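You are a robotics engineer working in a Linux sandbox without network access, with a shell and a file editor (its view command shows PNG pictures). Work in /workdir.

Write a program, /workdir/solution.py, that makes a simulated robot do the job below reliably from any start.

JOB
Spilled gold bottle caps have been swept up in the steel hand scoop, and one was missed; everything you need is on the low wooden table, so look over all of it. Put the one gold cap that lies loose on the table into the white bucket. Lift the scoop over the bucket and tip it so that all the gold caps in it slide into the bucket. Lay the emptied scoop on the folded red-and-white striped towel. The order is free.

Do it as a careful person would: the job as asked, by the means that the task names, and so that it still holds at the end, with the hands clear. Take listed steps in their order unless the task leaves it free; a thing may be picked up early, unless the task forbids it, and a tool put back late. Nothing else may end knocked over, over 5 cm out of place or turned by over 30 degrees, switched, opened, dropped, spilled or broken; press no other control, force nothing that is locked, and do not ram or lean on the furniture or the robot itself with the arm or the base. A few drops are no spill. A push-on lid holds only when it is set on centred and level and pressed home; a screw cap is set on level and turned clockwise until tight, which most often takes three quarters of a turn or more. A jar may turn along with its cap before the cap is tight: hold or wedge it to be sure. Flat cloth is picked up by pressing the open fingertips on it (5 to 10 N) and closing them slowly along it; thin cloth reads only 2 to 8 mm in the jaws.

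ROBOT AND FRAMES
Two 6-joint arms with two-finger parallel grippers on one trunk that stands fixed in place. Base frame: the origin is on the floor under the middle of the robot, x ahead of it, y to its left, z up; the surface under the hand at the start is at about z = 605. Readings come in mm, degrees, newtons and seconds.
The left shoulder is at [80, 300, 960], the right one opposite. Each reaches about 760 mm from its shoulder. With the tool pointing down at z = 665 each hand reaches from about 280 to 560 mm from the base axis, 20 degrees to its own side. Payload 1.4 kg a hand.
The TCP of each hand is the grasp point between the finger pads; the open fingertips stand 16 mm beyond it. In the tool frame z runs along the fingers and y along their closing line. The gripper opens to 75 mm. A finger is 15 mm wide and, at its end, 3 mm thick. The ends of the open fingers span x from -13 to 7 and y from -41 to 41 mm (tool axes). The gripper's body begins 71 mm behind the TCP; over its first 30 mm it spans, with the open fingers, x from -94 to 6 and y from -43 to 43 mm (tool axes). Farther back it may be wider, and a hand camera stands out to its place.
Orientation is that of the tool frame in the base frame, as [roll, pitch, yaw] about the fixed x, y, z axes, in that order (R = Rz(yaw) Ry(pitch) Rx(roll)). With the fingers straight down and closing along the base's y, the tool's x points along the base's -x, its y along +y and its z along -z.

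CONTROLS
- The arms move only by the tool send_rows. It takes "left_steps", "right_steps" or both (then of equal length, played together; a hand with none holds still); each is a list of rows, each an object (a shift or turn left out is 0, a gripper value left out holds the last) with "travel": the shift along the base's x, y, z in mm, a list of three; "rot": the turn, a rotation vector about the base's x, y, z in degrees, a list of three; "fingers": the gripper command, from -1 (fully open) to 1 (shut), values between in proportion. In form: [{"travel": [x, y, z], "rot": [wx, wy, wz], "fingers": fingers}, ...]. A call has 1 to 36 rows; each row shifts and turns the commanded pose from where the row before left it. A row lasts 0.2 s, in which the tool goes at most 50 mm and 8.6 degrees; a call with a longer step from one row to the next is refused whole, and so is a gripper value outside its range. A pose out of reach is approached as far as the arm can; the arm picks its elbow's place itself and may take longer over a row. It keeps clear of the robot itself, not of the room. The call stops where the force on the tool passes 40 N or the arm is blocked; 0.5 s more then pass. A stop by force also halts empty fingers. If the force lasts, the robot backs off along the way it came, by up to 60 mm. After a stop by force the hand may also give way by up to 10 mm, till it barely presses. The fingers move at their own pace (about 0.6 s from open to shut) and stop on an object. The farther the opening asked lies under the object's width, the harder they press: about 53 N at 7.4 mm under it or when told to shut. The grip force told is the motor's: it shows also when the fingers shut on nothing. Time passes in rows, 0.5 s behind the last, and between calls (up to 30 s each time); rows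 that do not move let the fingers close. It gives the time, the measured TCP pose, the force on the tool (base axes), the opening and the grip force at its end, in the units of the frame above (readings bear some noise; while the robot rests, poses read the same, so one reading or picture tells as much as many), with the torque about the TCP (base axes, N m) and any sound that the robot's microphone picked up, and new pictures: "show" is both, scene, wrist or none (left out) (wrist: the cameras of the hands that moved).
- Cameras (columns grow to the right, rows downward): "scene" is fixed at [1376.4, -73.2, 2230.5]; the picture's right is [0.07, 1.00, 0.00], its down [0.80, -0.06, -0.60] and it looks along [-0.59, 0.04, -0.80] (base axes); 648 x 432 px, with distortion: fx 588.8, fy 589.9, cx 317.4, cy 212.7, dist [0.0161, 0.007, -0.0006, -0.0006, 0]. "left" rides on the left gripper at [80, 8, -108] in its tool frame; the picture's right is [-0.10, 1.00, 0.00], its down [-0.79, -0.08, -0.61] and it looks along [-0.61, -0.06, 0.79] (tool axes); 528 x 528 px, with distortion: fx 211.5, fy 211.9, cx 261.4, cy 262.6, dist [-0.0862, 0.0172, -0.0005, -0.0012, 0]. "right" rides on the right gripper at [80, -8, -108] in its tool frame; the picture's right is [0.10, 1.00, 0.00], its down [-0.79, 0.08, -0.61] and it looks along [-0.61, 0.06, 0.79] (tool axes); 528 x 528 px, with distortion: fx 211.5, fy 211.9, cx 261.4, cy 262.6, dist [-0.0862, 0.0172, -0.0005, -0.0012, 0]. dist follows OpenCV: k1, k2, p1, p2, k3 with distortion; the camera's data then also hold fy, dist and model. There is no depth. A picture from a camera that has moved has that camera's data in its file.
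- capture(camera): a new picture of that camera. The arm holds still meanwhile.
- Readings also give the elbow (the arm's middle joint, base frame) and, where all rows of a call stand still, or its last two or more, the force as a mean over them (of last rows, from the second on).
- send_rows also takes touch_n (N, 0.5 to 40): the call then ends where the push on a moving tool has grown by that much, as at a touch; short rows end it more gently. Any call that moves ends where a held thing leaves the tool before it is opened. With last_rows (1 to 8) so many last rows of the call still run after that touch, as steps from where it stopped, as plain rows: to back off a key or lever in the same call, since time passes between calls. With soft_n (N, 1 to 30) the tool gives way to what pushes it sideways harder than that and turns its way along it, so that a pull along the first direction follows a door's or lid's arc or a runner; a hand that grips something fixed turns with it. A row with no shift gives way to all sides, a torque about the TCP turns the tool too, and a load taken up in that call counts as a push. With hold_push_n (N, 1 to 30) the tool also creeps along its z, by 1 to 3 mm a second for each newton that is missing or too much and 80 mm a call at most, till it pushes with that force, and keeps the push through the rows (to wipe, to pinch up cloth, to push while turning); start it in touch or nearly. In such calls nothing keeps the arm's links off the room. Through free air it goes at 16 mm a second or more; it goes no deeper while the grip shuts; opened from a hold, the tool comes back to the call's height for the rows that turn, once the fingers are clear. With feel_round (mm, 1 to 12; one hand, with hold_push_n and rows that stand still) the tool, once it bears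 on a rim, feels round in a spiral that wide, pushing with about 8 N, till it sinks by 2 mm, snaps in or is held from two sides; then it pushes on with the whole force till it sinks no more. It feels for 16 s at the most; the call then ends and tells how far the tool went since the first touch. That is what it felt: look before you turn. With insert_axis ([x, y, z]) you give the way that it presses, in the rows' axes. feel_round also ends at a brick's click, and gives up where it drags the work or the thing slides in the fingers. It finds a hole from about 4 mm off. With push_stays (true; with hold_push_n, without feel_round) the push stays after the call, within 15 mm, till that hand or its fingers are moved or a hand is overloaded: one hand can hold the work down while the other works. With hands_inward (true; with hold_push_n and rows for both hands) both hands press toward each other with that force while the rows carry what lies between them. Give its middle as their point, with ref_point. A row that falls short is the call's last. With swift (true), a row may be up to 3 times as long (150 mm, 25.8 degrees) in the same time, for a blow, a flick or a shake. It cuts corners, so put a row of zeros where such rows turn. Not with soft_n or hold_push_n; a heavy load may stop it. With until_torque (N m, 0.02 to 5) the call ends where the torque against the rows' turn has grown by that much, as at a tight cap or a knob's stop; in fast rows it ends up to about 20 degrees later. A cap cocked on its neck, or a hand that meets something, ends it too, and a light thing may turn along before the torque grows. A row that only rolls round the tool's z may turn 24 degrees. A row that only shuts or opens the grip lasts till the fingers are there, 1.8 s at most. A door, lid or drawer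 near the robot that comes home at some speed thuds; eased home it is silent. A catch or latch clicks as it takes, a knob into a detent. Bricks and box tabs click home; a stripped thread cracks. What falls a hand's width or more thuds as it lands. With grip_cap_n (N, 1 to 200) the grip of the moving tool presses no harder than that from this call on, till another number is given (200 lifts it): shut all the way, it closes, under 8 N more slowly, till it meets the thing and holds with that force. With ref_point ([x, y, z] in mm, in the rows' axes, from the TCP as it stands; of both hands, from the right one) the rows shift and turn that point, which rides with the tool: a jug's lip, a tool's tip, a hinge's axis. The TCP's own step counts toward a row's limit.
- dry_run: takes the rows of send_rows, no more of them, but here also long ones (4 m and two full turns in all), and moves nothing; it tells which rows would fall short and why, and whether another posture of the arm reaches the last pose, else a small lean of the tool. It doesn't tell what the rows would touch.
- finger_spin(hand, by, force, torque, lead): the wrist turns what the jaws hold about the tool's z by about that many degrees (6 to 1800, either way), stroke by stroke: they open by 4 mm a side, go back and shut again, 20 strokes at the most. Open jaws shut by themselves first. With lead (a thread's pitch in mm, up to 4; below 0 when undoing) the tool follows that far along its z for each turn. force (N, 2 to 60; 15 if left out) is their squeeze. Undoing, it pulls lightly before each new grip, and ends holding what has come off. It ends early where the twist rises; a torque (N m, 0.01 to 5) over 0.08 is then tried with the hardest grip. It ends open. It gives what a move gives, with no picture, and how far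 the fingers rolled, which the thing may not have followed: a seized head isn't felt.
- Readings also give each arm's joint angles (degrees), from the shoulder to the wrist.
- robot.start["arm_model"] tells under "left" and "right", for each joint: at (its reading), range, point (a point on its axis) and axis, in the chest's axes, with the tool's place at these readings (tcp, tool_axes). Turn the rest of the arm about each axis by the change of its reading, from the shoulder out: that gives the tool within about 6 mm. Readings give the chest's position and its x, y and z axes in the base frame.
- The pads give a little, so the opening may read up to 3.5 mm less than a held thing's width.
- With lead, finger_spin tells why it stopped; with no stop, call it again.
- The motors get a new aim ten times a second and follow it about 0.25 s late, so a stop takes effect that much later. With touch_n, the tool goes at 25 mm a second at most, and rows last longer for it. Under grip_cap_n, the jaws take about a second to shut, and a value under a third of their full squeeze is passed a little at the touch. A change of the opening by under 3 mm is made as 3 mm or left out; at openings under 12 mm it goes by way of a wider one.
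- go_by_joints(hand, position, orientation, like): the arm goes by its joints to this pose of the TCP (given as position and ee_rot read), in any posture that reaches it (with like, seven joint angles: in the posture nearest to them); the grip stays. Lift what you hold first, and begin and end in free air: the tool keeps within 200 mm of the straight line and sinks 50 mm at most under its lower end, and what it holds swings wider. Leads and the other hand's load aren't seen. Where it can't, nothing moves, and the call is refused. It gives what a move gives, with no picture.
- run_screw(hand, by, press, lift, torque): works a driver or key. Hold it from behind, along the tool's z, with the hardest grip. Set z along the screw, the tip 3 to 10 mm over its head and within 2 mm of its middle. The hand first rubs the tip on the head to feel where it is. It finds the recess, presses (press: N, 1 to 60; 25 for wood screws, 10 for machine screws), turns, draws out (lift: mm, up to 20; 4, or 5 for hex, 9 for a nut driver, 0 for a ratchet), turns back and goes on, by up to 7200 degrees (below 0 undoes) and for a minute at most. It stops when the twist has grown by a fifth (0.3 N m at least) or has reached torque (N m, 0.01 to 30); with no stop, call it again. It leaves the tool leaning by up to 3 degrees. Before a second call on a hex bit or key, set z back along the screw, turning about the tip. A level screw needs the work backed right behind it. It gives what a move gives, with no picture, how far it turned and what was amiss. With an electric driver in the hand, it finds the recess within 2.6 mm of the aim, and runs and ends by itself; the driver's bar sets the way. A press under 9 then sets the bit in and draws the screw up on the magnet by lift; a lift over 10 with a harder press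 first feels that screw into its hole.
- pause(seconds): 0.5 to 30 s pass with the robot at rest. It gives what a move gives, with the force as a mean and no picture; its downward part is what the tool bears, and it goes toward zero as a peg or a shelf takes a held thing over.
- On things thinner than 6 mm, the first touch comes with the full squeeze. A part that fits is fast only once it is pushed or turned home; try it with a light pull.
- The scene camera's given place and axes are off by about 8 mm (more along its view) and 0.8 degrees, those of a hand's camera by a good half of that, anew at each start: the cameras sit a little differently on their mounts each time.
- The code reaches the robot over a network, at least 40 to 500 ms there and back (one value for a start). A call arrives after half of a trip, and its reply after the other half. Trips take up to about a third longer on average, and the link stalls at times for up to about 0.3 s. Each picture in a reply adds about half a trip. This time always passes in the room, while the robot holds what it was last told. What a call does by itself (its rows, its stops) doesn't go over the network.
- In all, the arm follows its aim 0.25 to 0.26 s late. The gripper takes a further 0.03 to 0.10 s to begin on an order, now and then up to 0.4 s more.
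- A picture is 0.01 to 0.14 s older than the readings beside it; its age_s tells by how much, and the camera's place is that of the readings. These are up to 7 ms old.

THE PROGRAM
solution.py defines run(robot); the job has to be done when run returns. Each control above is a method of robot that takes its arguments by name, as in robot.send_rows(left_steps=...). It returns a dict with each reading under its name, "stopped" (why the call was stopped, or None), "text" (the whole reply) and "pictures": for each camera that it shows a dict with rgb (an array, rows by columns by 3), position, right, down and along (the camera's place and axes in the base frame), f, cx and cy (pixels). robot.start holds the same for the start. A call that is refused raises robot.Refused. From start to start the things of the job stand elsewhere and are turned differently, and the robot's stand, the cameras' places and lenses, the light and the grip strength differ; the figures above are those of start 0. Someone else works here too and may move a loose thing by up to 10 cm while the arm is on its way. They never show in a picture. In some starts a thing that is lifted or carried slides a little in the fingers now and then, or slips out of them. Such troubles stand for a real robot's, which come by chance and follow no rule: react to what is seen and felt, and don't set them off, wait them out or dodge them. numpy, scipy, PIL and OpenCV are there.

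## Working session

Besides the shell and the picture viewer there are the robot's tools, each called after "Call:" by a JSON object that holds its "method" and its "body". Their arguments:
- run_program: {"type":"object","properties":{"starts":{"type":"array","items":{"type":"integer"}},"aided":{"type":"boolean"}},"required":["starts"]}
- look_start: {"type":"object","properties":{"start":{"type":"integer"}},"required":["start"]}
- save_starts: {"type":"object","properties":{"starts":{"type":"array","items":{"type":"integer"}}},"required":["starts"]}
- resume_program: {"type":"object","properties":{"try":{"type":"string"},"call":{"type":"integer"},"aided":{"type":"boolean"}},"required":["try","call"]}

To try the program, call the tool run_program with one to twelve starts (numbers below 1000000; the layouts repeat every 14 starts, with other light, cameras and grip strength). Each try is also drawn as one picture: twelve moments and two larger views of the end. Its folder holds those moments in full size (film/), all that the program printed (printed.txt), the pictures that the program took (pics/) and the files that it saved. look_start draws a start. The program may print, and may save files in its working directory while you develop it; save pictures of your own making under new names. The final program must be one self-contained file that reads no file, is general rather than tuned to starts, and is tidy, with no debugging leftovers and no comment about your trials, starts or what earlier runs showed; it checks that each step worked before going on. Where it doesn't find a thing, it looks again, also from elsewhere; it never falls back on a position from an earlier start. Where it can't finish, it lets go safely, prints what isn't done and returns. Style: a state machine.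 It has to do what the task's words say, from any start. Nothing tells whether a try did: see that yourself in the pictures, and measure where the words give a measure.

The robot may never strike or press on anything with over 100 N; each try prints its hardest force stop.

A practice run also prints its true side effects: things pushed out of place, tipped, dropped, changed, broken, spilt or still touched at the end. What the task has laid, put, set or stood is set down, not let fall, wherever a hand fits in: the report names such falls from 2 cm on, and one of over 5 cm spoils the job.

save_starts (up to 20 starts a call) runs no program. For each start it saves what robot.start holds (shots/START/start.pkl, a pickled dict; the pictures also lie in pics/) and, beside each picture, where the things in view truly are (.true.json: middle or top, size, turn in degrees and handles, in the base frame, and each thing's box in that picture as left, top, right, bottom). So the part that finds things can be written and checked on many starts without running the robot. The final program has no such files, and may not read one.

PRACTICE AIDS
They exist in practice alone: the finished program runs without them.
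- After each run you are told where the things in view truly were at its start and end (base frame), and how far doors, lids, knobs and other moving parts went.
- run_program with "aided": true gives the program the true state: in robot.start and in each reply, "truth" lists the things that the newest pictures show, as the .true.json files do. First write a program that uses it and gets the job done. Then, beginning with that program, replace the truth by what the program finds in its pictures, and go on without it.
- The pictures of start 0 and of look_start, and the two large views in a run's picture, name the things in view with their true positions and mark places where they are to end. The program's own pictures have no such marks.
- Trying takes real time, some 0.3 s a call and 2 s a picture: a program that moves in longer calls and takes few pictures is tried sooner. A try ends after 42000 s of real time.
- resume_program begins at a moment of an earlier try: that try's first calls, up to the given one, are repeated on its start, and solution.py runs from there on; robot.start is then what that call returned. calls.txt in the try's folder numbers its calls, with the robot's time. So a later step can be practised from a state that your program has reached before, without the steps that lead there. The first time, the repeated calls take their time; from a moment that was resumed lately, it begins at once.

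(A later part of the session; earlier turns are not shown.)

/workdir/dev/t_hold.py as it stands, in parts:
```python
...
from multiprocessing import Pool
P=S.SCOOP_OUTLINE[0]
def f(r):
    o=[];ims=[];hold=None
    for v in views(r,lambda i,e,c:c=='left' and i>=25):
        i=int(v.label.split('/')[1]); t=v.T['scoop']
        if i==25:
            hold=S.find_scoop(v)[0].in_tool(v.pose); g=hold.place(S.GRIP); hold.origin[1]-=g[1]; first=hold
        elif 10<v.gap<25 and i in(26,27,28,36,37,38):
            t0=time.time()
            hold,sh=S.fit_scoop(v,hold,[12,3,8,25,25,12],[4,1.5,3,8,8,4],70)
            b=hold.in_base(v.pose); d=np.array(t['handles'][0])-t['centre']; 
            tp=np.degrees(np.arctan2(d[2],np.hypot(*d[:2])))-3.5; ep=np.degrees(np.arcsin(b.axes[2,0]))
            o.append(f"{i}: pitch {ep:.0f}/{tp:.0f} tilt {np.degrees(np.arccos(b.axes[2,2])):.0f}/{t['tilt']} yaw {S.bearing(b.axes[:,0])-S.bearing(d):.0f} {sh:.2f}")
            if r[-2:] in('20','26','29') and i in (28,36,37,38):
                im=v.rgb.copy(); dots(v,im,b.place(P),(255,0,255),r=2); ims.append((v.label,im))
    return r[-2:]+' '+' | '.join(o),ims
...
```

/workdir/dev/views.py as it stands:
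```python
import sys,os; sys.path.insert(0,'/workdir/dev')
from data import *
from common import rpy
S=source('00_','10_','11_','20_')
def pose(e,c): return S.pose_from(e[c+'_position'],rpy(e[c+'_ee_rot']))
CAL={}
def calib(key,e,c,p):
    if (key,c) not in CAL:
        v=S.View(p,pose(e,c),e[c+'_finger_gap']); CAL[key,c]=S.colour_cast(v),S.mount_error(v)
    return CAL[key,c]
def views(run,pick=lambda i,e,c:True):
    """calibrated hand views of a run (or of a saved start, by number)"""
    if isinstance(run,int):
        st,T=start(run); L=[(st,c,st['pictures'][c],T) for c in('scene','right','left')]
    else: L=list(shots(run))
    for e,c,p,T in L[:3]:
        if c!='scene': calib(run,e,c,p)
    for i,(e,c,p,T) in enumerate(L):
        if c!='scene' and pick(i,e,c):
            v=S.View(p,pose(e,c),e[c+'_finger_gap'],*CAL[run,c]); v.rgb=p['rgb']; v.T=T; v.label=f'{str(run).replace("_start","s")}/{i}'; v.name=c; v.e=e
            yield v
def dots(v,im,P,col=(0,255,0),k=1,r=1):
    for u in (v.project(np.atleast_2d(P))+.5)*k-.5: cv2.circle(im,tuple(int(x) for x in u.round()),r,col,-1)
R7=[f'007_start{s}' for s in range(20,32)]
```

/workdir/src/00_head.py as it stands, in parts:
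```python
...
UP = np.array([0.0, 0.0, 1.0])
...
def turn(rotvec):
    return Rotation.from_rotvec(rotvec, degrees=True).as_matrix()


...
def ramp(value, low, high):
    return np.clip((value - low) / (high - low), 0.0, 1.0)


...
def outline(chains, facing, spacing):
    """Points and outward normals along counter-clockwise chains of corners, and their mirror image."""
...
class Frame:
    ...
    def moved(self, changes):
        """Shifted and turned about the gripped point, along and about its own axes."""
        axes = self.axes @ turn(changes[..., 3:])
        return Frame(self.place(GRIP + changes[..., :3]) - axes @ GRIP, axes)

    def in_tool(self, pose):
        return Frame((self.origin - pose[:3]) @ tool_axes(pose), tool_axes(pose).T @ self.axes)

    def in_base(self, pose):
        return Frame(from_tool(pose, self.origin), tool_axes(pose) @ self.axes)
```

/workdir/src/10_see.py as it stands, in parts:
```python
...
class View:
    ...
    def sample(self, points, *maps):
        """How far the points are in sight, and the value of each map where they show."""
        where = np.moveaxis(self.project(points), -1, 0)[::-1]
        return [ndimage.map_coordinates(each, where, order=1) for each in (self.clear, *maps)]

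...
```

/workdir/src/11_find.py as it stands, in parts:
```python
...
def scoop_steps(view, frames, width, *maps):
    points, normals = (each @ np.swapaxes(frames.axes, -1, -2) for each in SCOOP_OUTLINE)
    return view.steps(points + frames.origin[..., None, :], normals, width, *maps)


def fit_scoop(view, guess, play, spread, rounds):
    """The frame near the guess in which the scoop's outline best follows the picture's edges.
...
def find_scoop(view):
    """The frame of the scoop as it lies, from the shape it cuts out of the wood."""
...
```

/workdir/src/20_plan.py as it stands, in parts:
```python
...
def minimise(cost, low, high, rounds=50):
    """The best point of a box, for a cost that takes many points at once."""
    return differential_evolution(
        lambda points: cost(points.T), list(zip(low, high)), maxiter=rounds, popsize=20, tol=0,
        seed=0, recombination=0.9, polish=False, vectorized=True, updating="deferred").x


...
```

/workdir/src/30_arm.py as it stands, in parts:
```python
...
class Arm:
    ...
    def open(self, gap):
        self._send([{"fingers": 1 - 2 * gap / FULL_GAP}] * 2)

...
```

View /tmp/s.png

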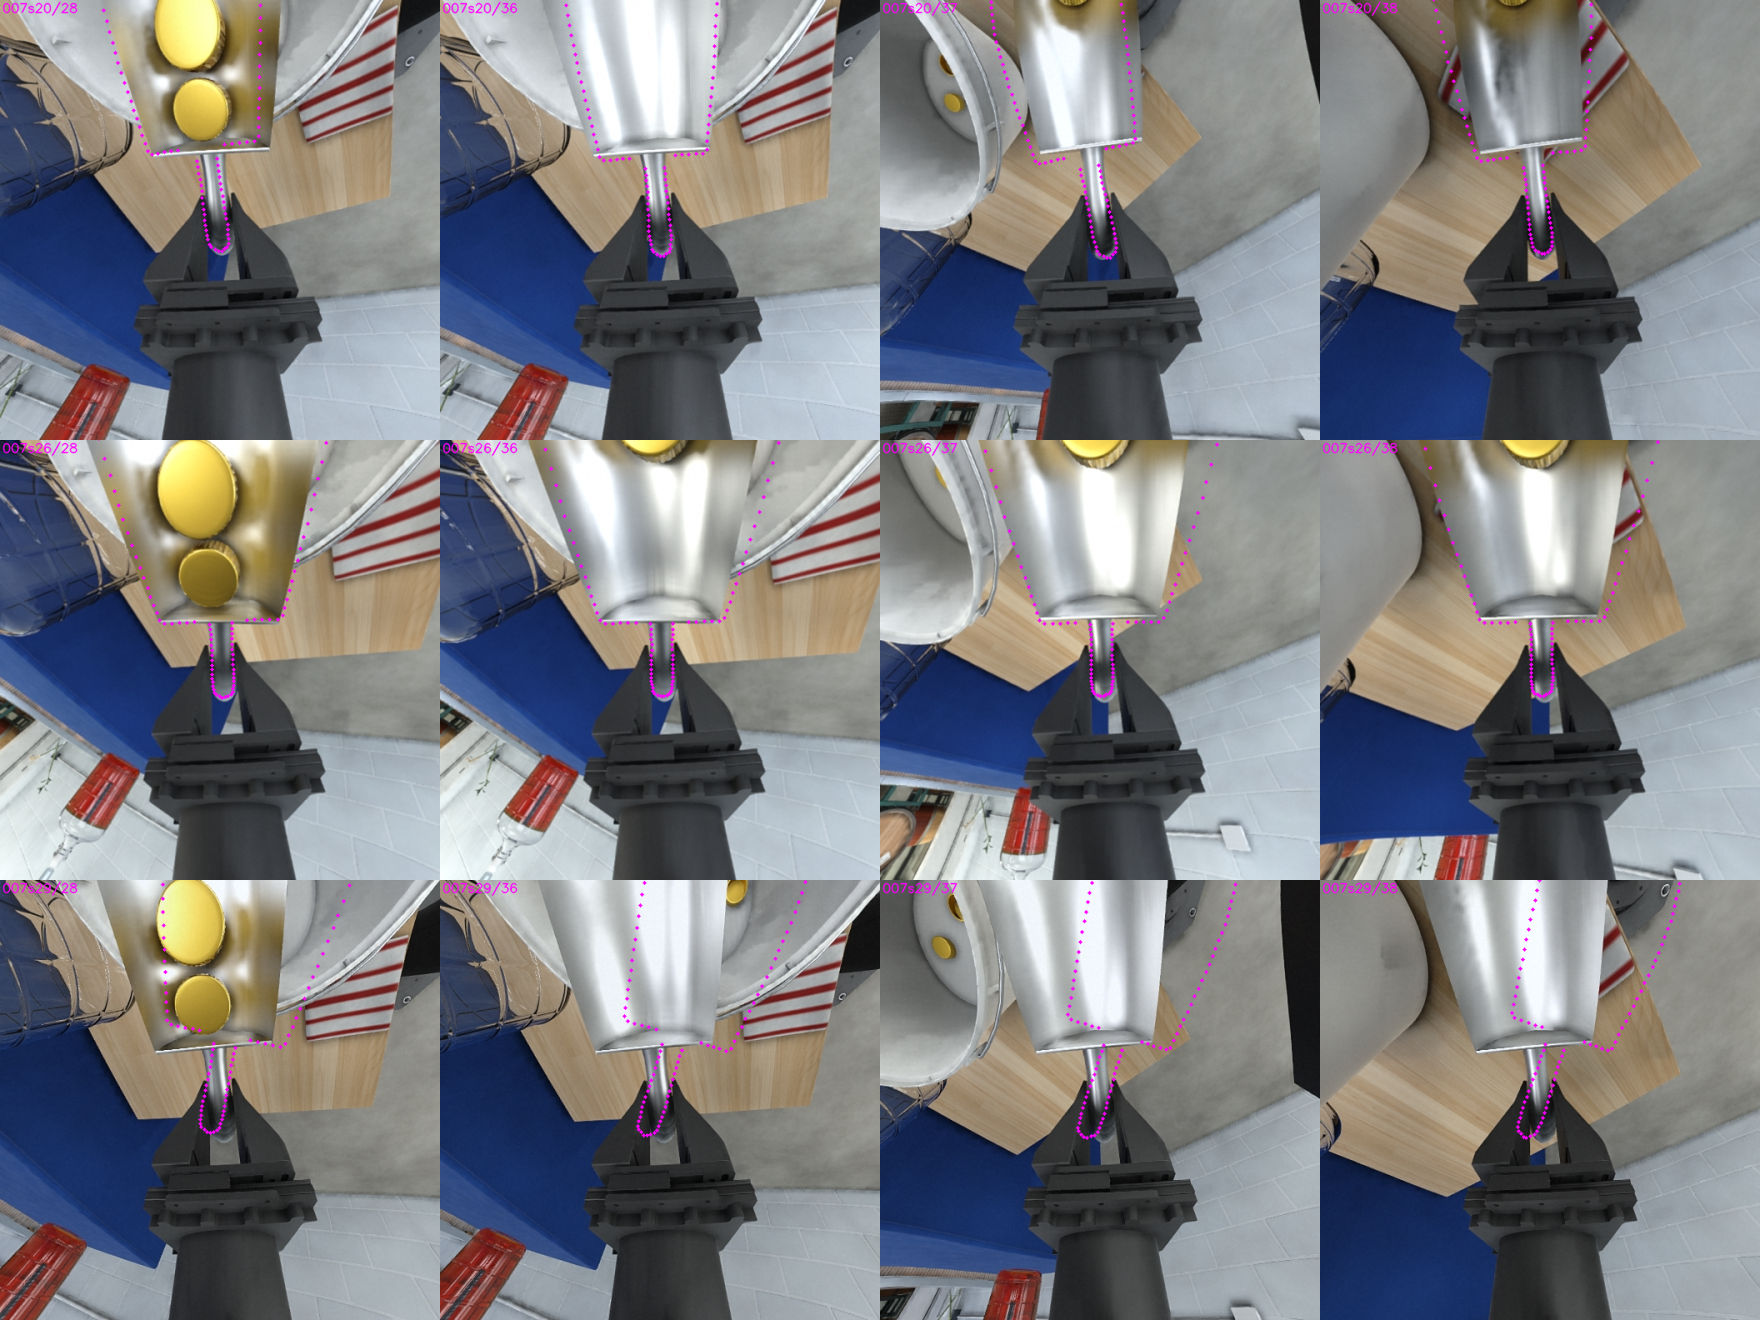

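```bash
cd /workdir && sed -i 's/hold,sh=S.fit_scoop(v,hold,\(.*\))$/hold,sh=S.fit_scoop(v,hold.in_base(v.pose),\1); hold=hold.in_tool(v.pose)/; s/pitch {ep/{ep/; s/ tilt {/ t{/; s/ yaw {/ y{/' dev/t_hold.py && rm -f /tmp/s.png; time python dev/t_hold.py
```

```text
20 26: 1/-1 t7/1 y-2 0.36 | 27: 16/-3 t16/3 y-8 0.41 | 28: 28/-4 t28/10 y-6 0.50 | 36: 23/-3 t23/10 y-4 0.30 | 37: 32/21 t32/22 y-6 0.49 | 38: 33/22 t33/23 y-6 0.51
21 26: 13/0 t14/0 y-6 0.40 | 27: 9/-4 t12/5 y-7 0.41 | 28: 22/-7 t36/11 y5 0.44 | 36: 22/-3 t24/10 y-1 0.37 | 37: 27/4 t27/6 y-12 0.41 | 38: 28/6 t29/7 y-18 0.45
22 26: 10/-1 t21/1 y-6 0.40 | 27: 6/-4 t26/4 y-7 0.41 | 28: 27/-4 t39/11 y7 0.50 | 36: 24/-3 t38/10 y6 0.31 | 37: 10/2 t15/2 y-5 0.38 | 38: 11/3 t17/3 y-4 0.38
23 26: 1/-1 t8/2 y-3 0.34 | 27: -3/-4 t6/5 y-4 0.36 | 28: 3/-5 t18/19 y-5 0.35 | 36: -2/-4 t13/19 y-5 0.35 | 37: 1/2 t9/2 y-4 0.30 | 38: -3/2 t7/2 y-5 0.35
24 26: -1/-1 t3/5 y1 0.34 | 27: 2/-7 t7/8 y-4 0.39 | 28: 9/-1 t22/18 y-2 0.39 | 36: -6/1 t34/21 y-2 0.35 | 37: 0/10 t5/11 y-1 0.30 | 38: -5/10 t12/11 y-4 0.36
25 26: 4/0 t6/1 y-4 0.34 | 27: 1/-3 t10/3 y-4 0.35 | 28: 5/-4 t9/15 y-4 0.35 | 36: 5/-2 t10/14 y-4 0.33 | 37: 9/4 t10/4 y-5 0.34 | 38: 2/4 t6/4 y-5 0.36
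26 26: 13/-0 t15/0 y-10 0.37 | 27: 28/-4 t32/4 y-4 0.47 | 28: 27/-7 t43/24 y11 0.50 | 36: 16/-6 t36/24 y17 0.37 | 37: 27/5 t27/8 y8 0.36 | 38: 27/4 t29/9 y8 0.42
27 26: 3/-0 t6/0 y-4 0.40 | 27: 2/0 t2/1 y-1 0.43 | 28: 24/2 t27/12 y-2 0.49 | 36: -1/2 t5/12 y-3 0.30 | 37: 5/7 t8/7 y-2 0.40 | 38: 5/8 t7/8 y-3 0.43
28 26: 13/0 t13/0 y-13 0.38
29 26: 2/0 t2/9 y-9 0.39 | 27: 22/-5 t23/10 y4 0.50 | 28: 30/-6 t46/23 y6 0.44 | 36: 20/-5 t35/21 y11 0.28 | 37: 9/1 t15/8 y-11 0.37 | 38: -1/2 t2/9 y-6 0.42
30 26: 5/-0 t5/1 y-1 0.39 | 27: 23/-1 t27/4 y11 0.52 | 28: 41/-0 t48/9 y10 0.50 | 36: 36/3 t43/12 y8 0.24 | 37: 26/12 t29/13 y3 0.37 | 38: 16/12 t16/14 y-0 0.42
31 26: 12/0 t17/0 y-7 0.39 | 27: 24/4 t37/4 y-3 0.50 | 28: 23/1 t56/23 y2 0.52 | 36: 8/3 t36/24 y-7 0.34 | 37: 22/10 t23/10 y-8 0.37 | 38: 14/11 t18/11 y-10 0.39
real	0m40.559s
user	1m12.916s
sys	0m0.725s
```

View /tmp/s.png

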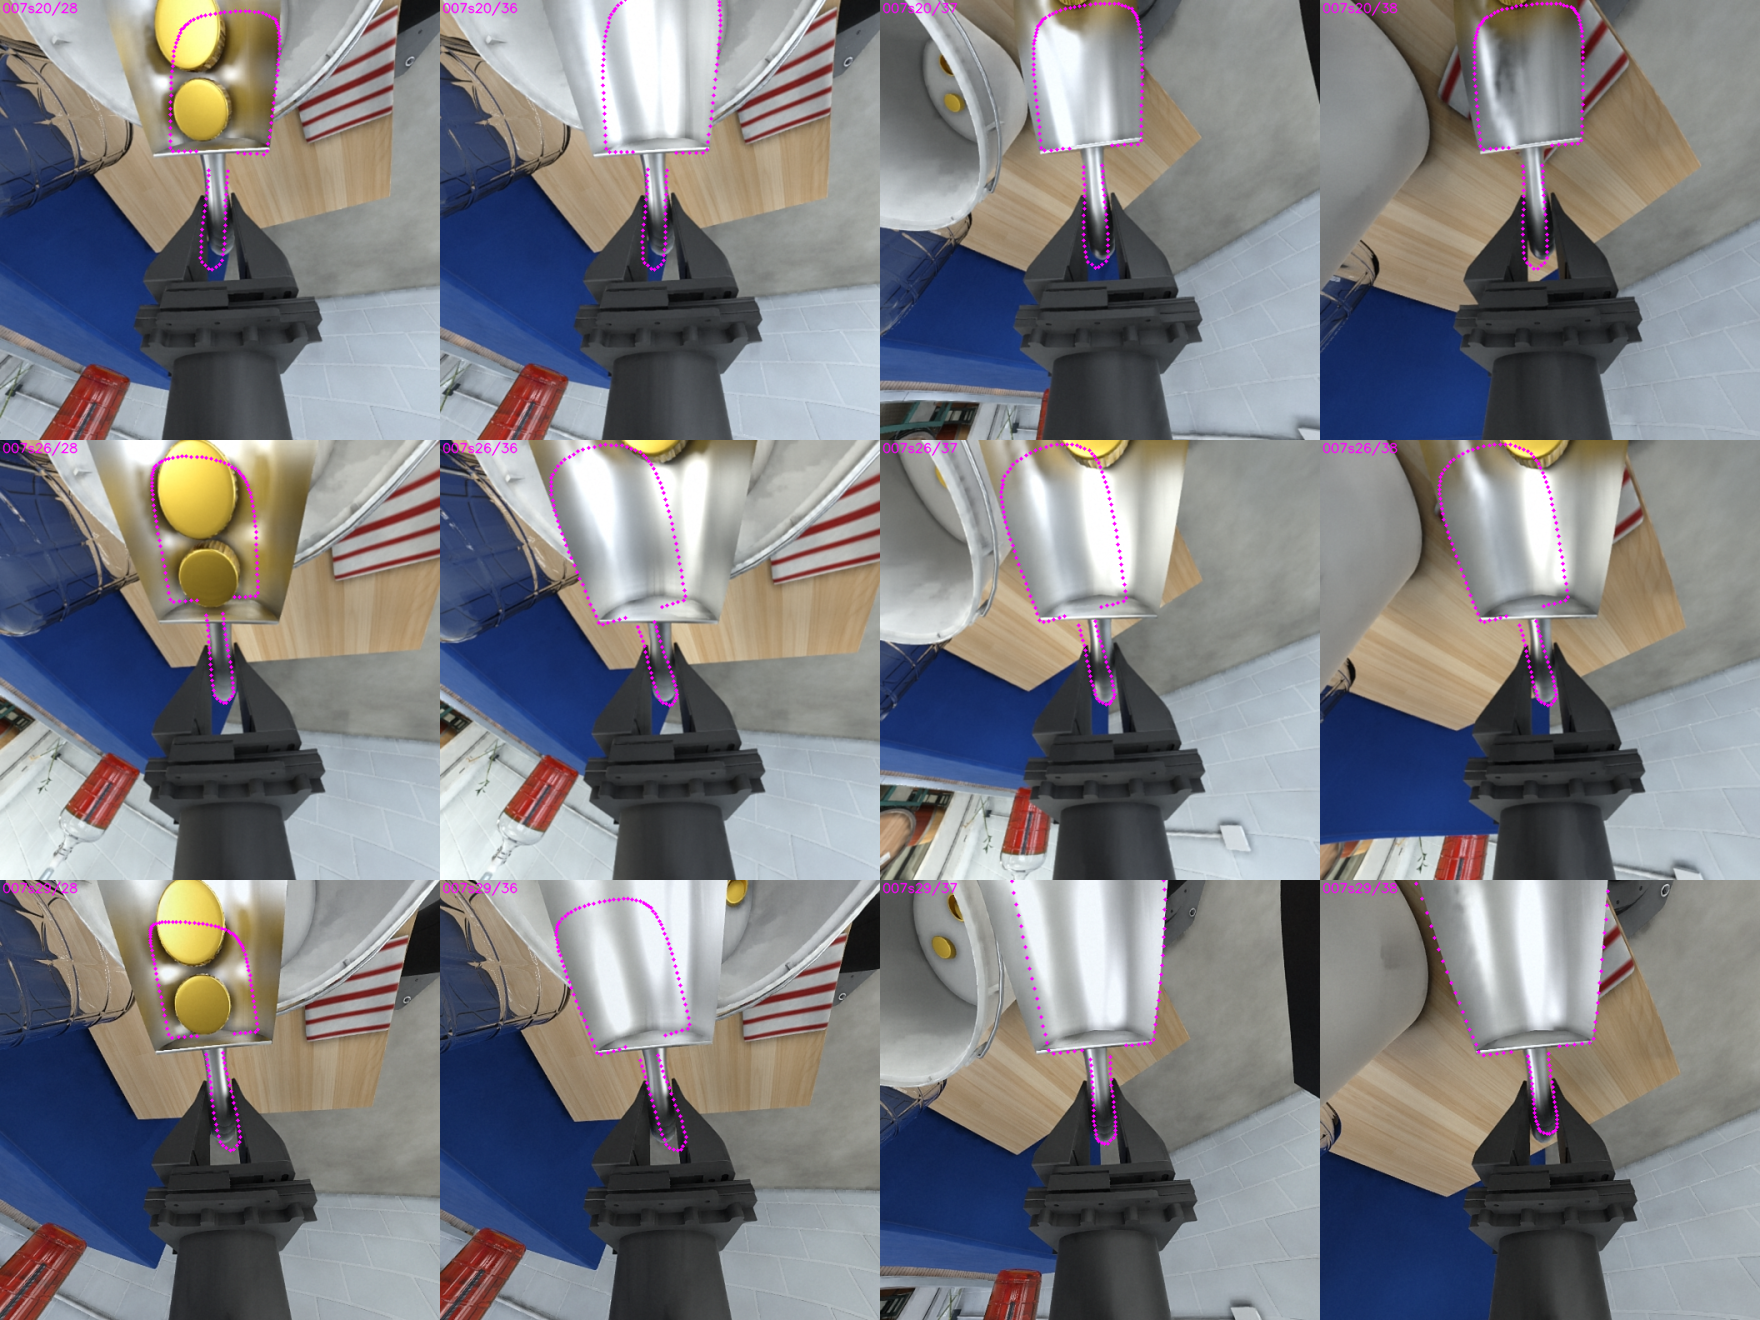

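```bash
cd /workdir && cat > /tmp/held.py <<'E'
def held_scoop(view, hold):
    """The scoop's frame in the tool frame, from the edges of its back plate and its sides."""
    def sharp_edges(axis):
        slope = np.linalg.norm(np.gradient(np.dstack([view.logs.mean(2), 2 * view.tint]), axis=axis), axis=2)
        edges = ramp(ndimage.white_tophat(slope, np.roll([7, 1], axis)), 0.006, 0.04)
        return sum(weight * ndimage.gaussian_filter(edges, blur) for blur, weight in ((1, 1), (3, 1)))

    parts = [(np.linspace((-1, -33, 14), (-1, 33, 14), 30), sharp_edges(0), 1),
             (outline([[(-1, 33, 14), (-50, 36, 13), (-62, 36.5, 11)]], UP, 2)[0], sharp_edges(1), 2)]
    guess = hold.in_base(view.pose)

    def cost(changes):
        frames = guess.moved(changes)
        total = 0.012 * np.sqrt(1+(changes / [3, 1, 2, 4, 4, 2]) ** 2).sum(1)
        for points, edges, weight in parts:
            placed = frames.origin[:, None] + points @ np.swapaxes(frames.axes, 1, 2)
            total -= weight * view.sample(placed, edges)[1].mean(1)
        return total

    play = np.array([12, 3, 8, 22, 24, 12])
    best = minimise(cost, -play, play, rounds=150)
    return guess.moved(best).in_tool(view.pose), -cost(best[None])[0], parts
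E
python - <<'E'
s=open('/workdir/dev/t_hold.py').read()
import re
s=s.replace("P=S.SCOOP_OUTLINE[0]","P=S.SCOOP_OUTLINE[0]; exec(open('/tmp/held.py').read(),S.__dict__)")
s=re.sub(r"hold,sh=S.fit_scoop.*","hold,sh,parts=S.held_scoop(v,hold)",s)
s=s.replace("im=v.rgb.copy();","im=v.rgb.copy() if i!=36 else (np.dstack([parts[0][1],parts[1][1],parts[1][1]])*180).astype(np.uint8);").replace("r=2","r=1")
open('/workdir/dev/t_hold.py','w').write(s)
E
rm -f /tmp/s.png; time python dev/t_hold.py
```

```text
20 26: 1/-1 t4/1 y-1 3.79 | 27: -2/-3 t5/3 y0 3.98 | 28: 18/-4 t18/10 y-2 3.30 | 36: 22/-3 t22/10 y-2 2.49 | 37: 23/21 t23/22 y-1 3.96 | 38: 24/22 t24/23 y-1 3.63
21 26: -0/0 t4/0 y-1 3.84 | 27: 18/-4 t25/5 y-7 3.36 | 28: 14/-7 t20/11 y-3 3.42 | 36: 10/-3 t22/10 y-1 2.88 | 37: 15/4 t32/6 y-2 3.04 | 38: -3/6 t13/7 y3 2.98
22 26: -0/-1 t11/1 y-1 3.72 | 27: -4/-4 t15/4 y0 3.89 | 28: -5/-4 t5/11 y-1 3.92 | 36: -4/-3 t4/10 y-1 3.41 | 37: 1/2 t10/2 y-1 3.52 | 38: 2/3 t9/3 y-0 3.79
23 26: 17/-1 t19/2 y-12 3.24 | 27: 11/-4 t13/5 y-11 3.45 | 28: 10/-5 t28/19 y-6 3.17 | 36: 14/-4 t28/19 y-6 3.02 | 37: 14/2 t14/2 y-9 2.86 | 38: 15/2 t15/2 y-9 2.96
24 26: -2/-1 t14/5 y2 3.69 | 27: -7/-7 t16/8 y2 3.95 | 28: -13/-1 t23/18 y-0 3.96 | 36: -13/1 t23/21 y-0 4.01 | 37: 9/10 t9/11 y1 3.80 | 38: 8/10 t10/11 y1 3.98
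25 26: 18/0 t21/1 y-11 3.23 | 27: 14/-3 t18/3 y-9 3.37 | 28: 15/-4 t30/15 y-4 3.36 | 36: 17/-2 t31/14 y-5 3.06 | 37: 21/4 t23/4 y-9 3.01 | 38: 19/4 t20/4 y-8 2.95
26 26: -2/-0 t11/0 y-0 4.01 | 27: -7/-4 t12/4 y-0 4.30 | 28: -6/-7 t14/24 y-2 4.12 | 36: -22/-6 t22/24 y0 3.05 | 37: 4/5 t8/8 y-2 3.95 | 38: 3/4 t8/9 y-2 4.20
27 26: 2/-0 t6/0 y-4 4.03 | 27: -2/0 t13/1 y-1 4.12 | 28: 3/2 t6/12 y-3 4.02 | 36: 3/2 t3/12 y-3 3.39 | 37: 8/7 t13/7 y-3 3.80 | 38: 8/8 t14/8 y-2 3.92
28 26: -1/0 t13/0 y-4 4.09
29 26: 17/0 t26/9 y-14 3.12 | 27: 21/-5 t22/10 y-17 2.96 | 28: 9/-6 t25/23 y-9 3.35 | 36: -2/-5 t11/21 y-8 3.62 | 37: 2/1 t4/8 y-8 4.16 | 38: 3/2 t4/9 y-7 4.27
30 26: 4/-0 t6/1 y-2 4.00 | 27: -2/-1 t3/4 y-1 3.93 | 28: 2/-0 t8/9 y-2 4.10 | 36: 6/3 t7/12 y-1 3.62 | 37: 15/12 t18/13 y-2 3.81 | 38: 15/12 t17/14 y-1 3.58
31 26: -2/0 t11/0 y-1 3.84 | 27: 1/4 t8/4 y-1 3.94 | 28: 3/1 t23/23 y-3 3.96 | 36: 4/3 t17/24 y-2 4.01 | 37: 8/10 t9/10 y-2 3.98 | 38: 7/11 t7/11 y-4 4.29
real	0m21.532s
user	0m38.459s
sys	0m0.758s
```

View /tmp/s.png

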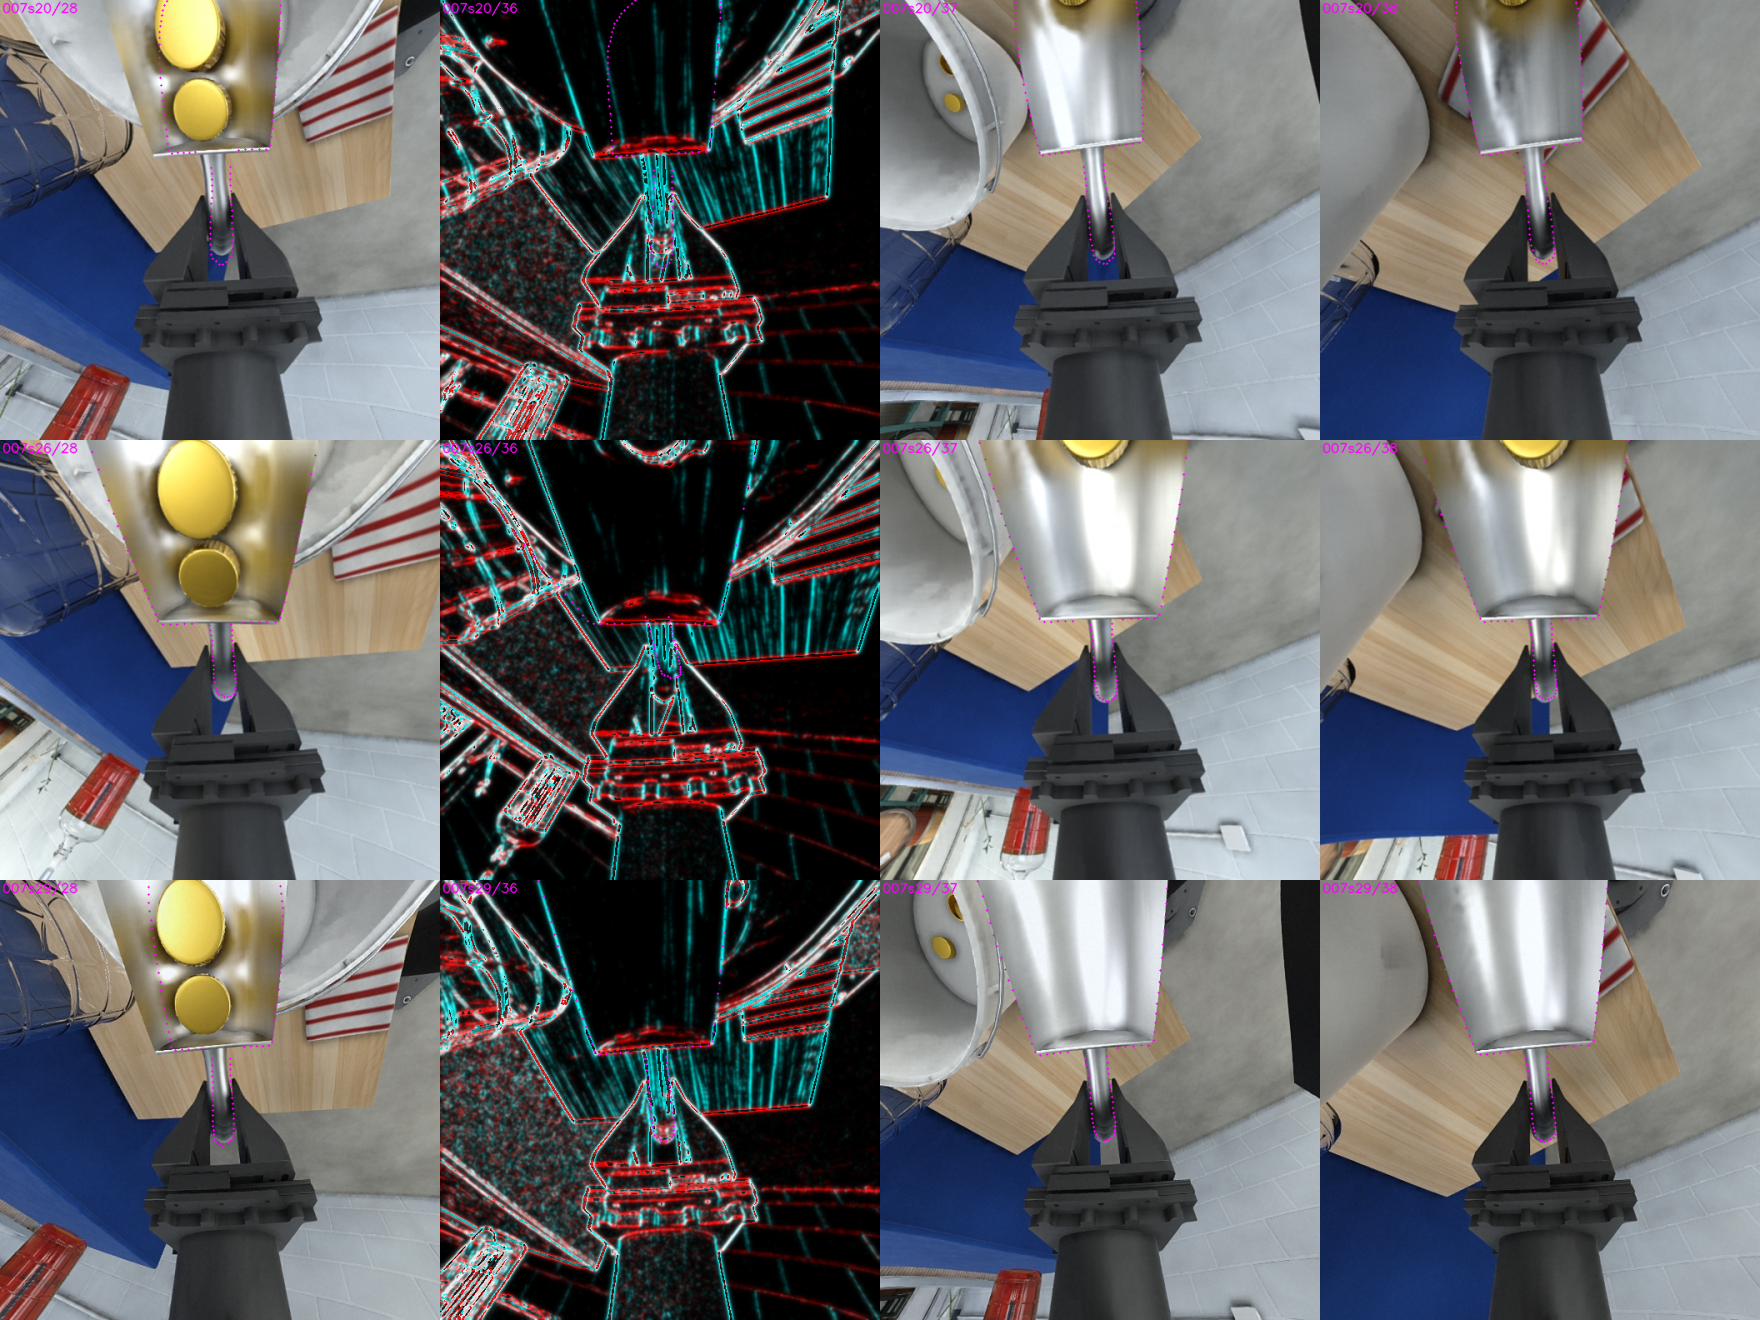

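```bash
cd /workdir && cat > /tmp/a.py <<'E'
import sys,time; sys.path.insert(0,'/workdir/dev')
from views import *
from scipy import ndimage
np.set_printoptions(precision=1,suppress=True,linewidth=220)
def sharp(view,axis):
    slope = np.linalg.norm(np.gradient(np.dstack([view.logs.mean(2), 2 * view.tint]), axis=axis), axis=2)
    edges = S.ramp(ndimage.white_tophat(slope, np.roll([7, 1], axis)), 0.006, 0.04)
    return sum(ndimage.gaussian_filter(edges, b) for b in (1,3))
V=[]
for r in R7:
    for v in views(r,lambda i,e,c:c=='left' and i in(23,24,25)):
        v.f0=S.find_scoop(v)[0]; v.E=sharp(v,0),sharp(v,1); v.q=np.zeros(6); V.append(v)
C=np.array([[-1,-33,14],[-1,33,14],[-60,-36.5,12],[-60,36.5,12.]])
H=np.array([[12,7,1],[12,-7,1],[62,9,5],[62,-9,5.]])
def sc(v,q,C):
    fr=v.f0.moved(q); t=0
    for P,E,w in((np.linspace(C[0],C[1],30),v.E[0],1),(np.vstack([np.linspace(C[0],C[2],30),np.linspace(C[1],C[3],30)]),v.E[1],2)):
        t=t+w*v.sample(fr.origin[:,None]+P@fr.axes.transpose(0,2,1),E)[1].mean(1)
    P,N=S.SCOOP_OUTLINE; h=P[:,0]>5
    return t-1.5*S.scoop_steps(v,fr,1.5,v.wood)[0][:,h].mean(1)
for it in range(6):
    for v in V:
        pl=np.array([2,2,3,2,2,2.]); v.q=S.minimise(lambda q:-sc(v,q,C)+0.02*((q/[20,20,3.5,1.6,1.6,20])**2).sum(1),v.q-pl,v.q+pl,15)
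    Q=np.array([v.q for v in V]); m=Q.mean(0)
    R=S.turn(m[3:]*[1,1,0]); C=(C-S.GRIP)@R.T+S.GRIP+[0,0,m[2]]
    for v in V: v.q[2:5]-=m[2:5]
    tot=lambda C:np.mean([sc(v,v.q[None],C)[0] for v in V])
    for k in (0,1,2,3,4,5,7,8,10,11):
        c=[C+np.eye(12)[k].reshape(4,3)*d for d in(-.5,0,.5)]; C=c[int(np.argmax([tot(t) for t in c]))]
    print(m,Q.std(0),round(tot(C),2),C.ravel())
E
time python /tmp/a.py
```

```text
[-0.6  0.2  1.3  1.4 -1.2  0.3] [1.1 0.3 1.6 0.5 0.7 0.3] 4.99 [ -1.8 -33.3  13.   -1.3  32.6  15.2 -60.2 -36.8  10.7 -60.2  36.2  11.6]
[-1.1  0.2  2.   1.3 -1.2  0.2] [1.7 0.2 2.  0.7 1.1 0.4] 5.09 [ -2.5 -33.6  12.9  -1.6  32.3  17.  -60.4 -37.   10.3 -60.5  36.   12.2]
[-1.4  0.2  1.4  1.4 -0.8  0.2] [1.9 0.3 2.5 0.8 1.4 0.4] 5.2 [ -3.2 -33.9  12.9  -1.3  31.9  18.1 -60.5 -37.2   9.9 -60.6  35.7  13.1]
[-1.5  0.3  1.3  1.  -0.9  0.2] [2.  0.3 2.8 0.8 1.6 0.4] 5.24 [ -3.9 -34.1  12.9  -1.1  31.6  18.8 -60.7 -37.3   9.5 -60.8  35.5  13.5]
[-1.5  0.3  1.1  0.2 -0.8  0.2] [2.1 0.3 3.1 1.  1.7 0.4] 5.27 [ -4.1 -34.2  12.7  -1.4  31.5  19.4 -60.8 -37.4   9.5 -61.   35.4  13.3]
[-1.4  0.2  1.1  0.1 -0.8  0.1] [2.  0.3 3.1 0.9 1.8 0.4] 5.26 [ -4.2 -34.2  13.1  -1.6  31.5  19.9 -60.9 -37.4   9.6 -61.2  35.4  13. ]
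real	0m40.546s
user	0m39.727s
sys	0m0.708s
```

```bash
cd /workdir && cat > /tmp/held.py <<'E'
SCOOP_BACK = np.linspace((-3, -34, 11), (0, 32, 17), 30)
SCOOP_SIDES = np.vstack([np.linspace(SCOOP_BACK[0], (-60, -37.5, 9), 30),
                         np.linspace(SCOOP_BACK[-1], (-60, 35.5, 12.5), 30)])
def held_scoop(view, hold):
    """The scoop's frame in the tool frame, from the edges of its back plate and its sides."""
    def sharp_edges(axis):
        slope = np.linalg.norm(np.gradient(np.dstack([view.logs.mean(2), 2 * view.tint]), axis=axis), axis=2)
        edges = ramp(ndimage.white_tophat(slope, np.roll([7, 1], axis)), 0.006, 0.04)
        return ndimage.gaussian_filter(edges, 1) + ndimage.gaussian_filter(edges, 3) - 0.6*ndimage.gaussian_filter(edges, 9)

    across, along = sharp_edges(0), sharp_edges(1)
    guess = hold.in_base(view.pose)

    def cost(changes):
        frames = guess.moved(changes)
        total = 0.03 * np.hypot(1, changes / [3, 1, 2, 4, 4, 2]).sum(1)
        for points, edges, weight in (SCOOP_BACK, across, 1), (SCOOP_SIDES, along, 2):
            placed = frames.origin[:, None] + points @ np.swapaxes(frames.axes, 1, 2)
            total -= weight * view.sample(placed, edges)[1].mean(1)
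        return total

    play = np.array([10, 2, 5, 14, 5, 9])
    options = np.array([minimise(cost, droop - play, droop + play, rounds=35)
                        for droop in np.outer([7, 0, -7, -14, -21, -28], np.eye(6)[4])])
    best = options[cost(options).argmin()]
    return guess.moved(best).in_tool(view.pose), -cost(best[None])[0], [(0,across),(0,along)]
E
sed -i 's/^tile.*//' dev/t_hold.py; time python dev/t_hold.py
```

```text
20 26: 1/-1 t3/1 y-2 3.43 | 27: -3/-3 t5/3 y-1 3.61 | 28: -3/-4 t18/10 y-2 3.63 | 36: -3/-3 t17/10 y-2 2.81 | 37: 21/21 t21/22 y-1 3.19 | 38: 22/22 t23/23 y-1 2.94
21 26: -0/0 t2/0 y-1 3.43 | 27: -6/-4 t6/5 y-1 3.59 | 28: -5/-7 t18/11 y-2 3.52 | 36: -1/-3 t16/10 y-3 3.22 | 37: 6/4 t13/6 y-2 3.32 | 38: 6/6 t16/7 y-3 3.35
22 26: -1/-1 t5/1 y-2 3.30 | 27: -6/-4 t8/4 y-2 3.44 | 28: -6/-4 t18/11 y-3 3.48 | 36: -5/-3 t18/10 y-3 3.06 | 37: 0/2 t8/2 y-2 3.20 | 38: 1/3 t10/3 y-2 3.34
23 26: -2/-1 t2/2 y-3 3.33 | 27: -8/-4 t8/5 y-3 3.50 | 28: -5/-5 t18/19 y-4 3.15 | 36: -4/-4 t19/19 y-4 3.62 | 37: 0/2 t0/2 y-3 3.30 | 38: 0/2 t0/2 y-4 3.57
24 26: -3/-1 t5/5 y0 3.23 | 27: -8/-7 t9/8 y1 3.46 | 28: -14/-1 t30/18 y-2 3.19 | 36: -1/1 t20/21 y-1 3.44 | 37: 8/10 t10/11 y-1 3.38 | 38: 8/10 t10/11 y-1 3.51
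25 26: 0/0 t0/1 y-3 3.33 | 27: -2/-3 t2/3 y-3 3.42 | 28: -1/-4 t18/15 y-4 3.25 | 36: -0/-2 t17/14 y-4 3.45 | 37: 5/4 t6/4 y-3 3.25 | 38: 4/4 t6/4 y-3 3.51
26 26: -3/-0 t3/0 y-1 3.50 | 27: -8/-4 t8/4 y-1 3.69 | 28: -6/-7 t24/24 y-4 3.50 | 36: -6/-6 t20/24 y-3 3.40 | 37: 2/5 t6/8 y-3 3.47 | 38: 2/4 t6/9 y-4 3.62
27 26: 1/-0 t3/0 y-5 3.49 | 27: -2/0 t4/1 y-2 3.42 | 28: 0/2 t14/12 y-4 3.39 | 36: 1/2 t16/12 y-4 3.01 | 37: 6/7 t11/7 y-4 3.26 | 38: 7/8 t13/8 y-5 3.34
28 26: -2/0 t3/0 y-6 3.60
29 26: 0/0 t13/9 y-9 3.37 | 27: -4/-5 t14/10 y-9 3.52 | 28: -4/-6 t23/23 y-10 3.45 | 36: -3/-5 t25/21 y-10 3.21 | 37: 1/1 t12/8 y-10 3.51 | 38: 1/2 t14/9 y-9 3.64
30 26: 3/-0 t6/1 y-3 3.52 | 27: -2/-1 t6/4 y-2 3.42 | 28: 1/-0 t11/9 y-3 3.52 | 36: 3/3 t19/12 y-3 3.04 | 37: 14/12 t16/13 y-3 3.08 | 38: 14/12 t18/14 y-2 2.86
31 26: -2/0 t3/0 y-2 3.48 | 27: 1/4 t6/4 y-2 3.42 | 28: 2/1 t28/23 y-4 3.40 | 36: 3/3 t30/24 y-4 3.56 | 37: 7/10 t17/10 y-3 3.55 | 38: 6/11 t20/11 y-5 3.60
real	0m26.191s
user	0m47.399s
sys	0m0.705s
```

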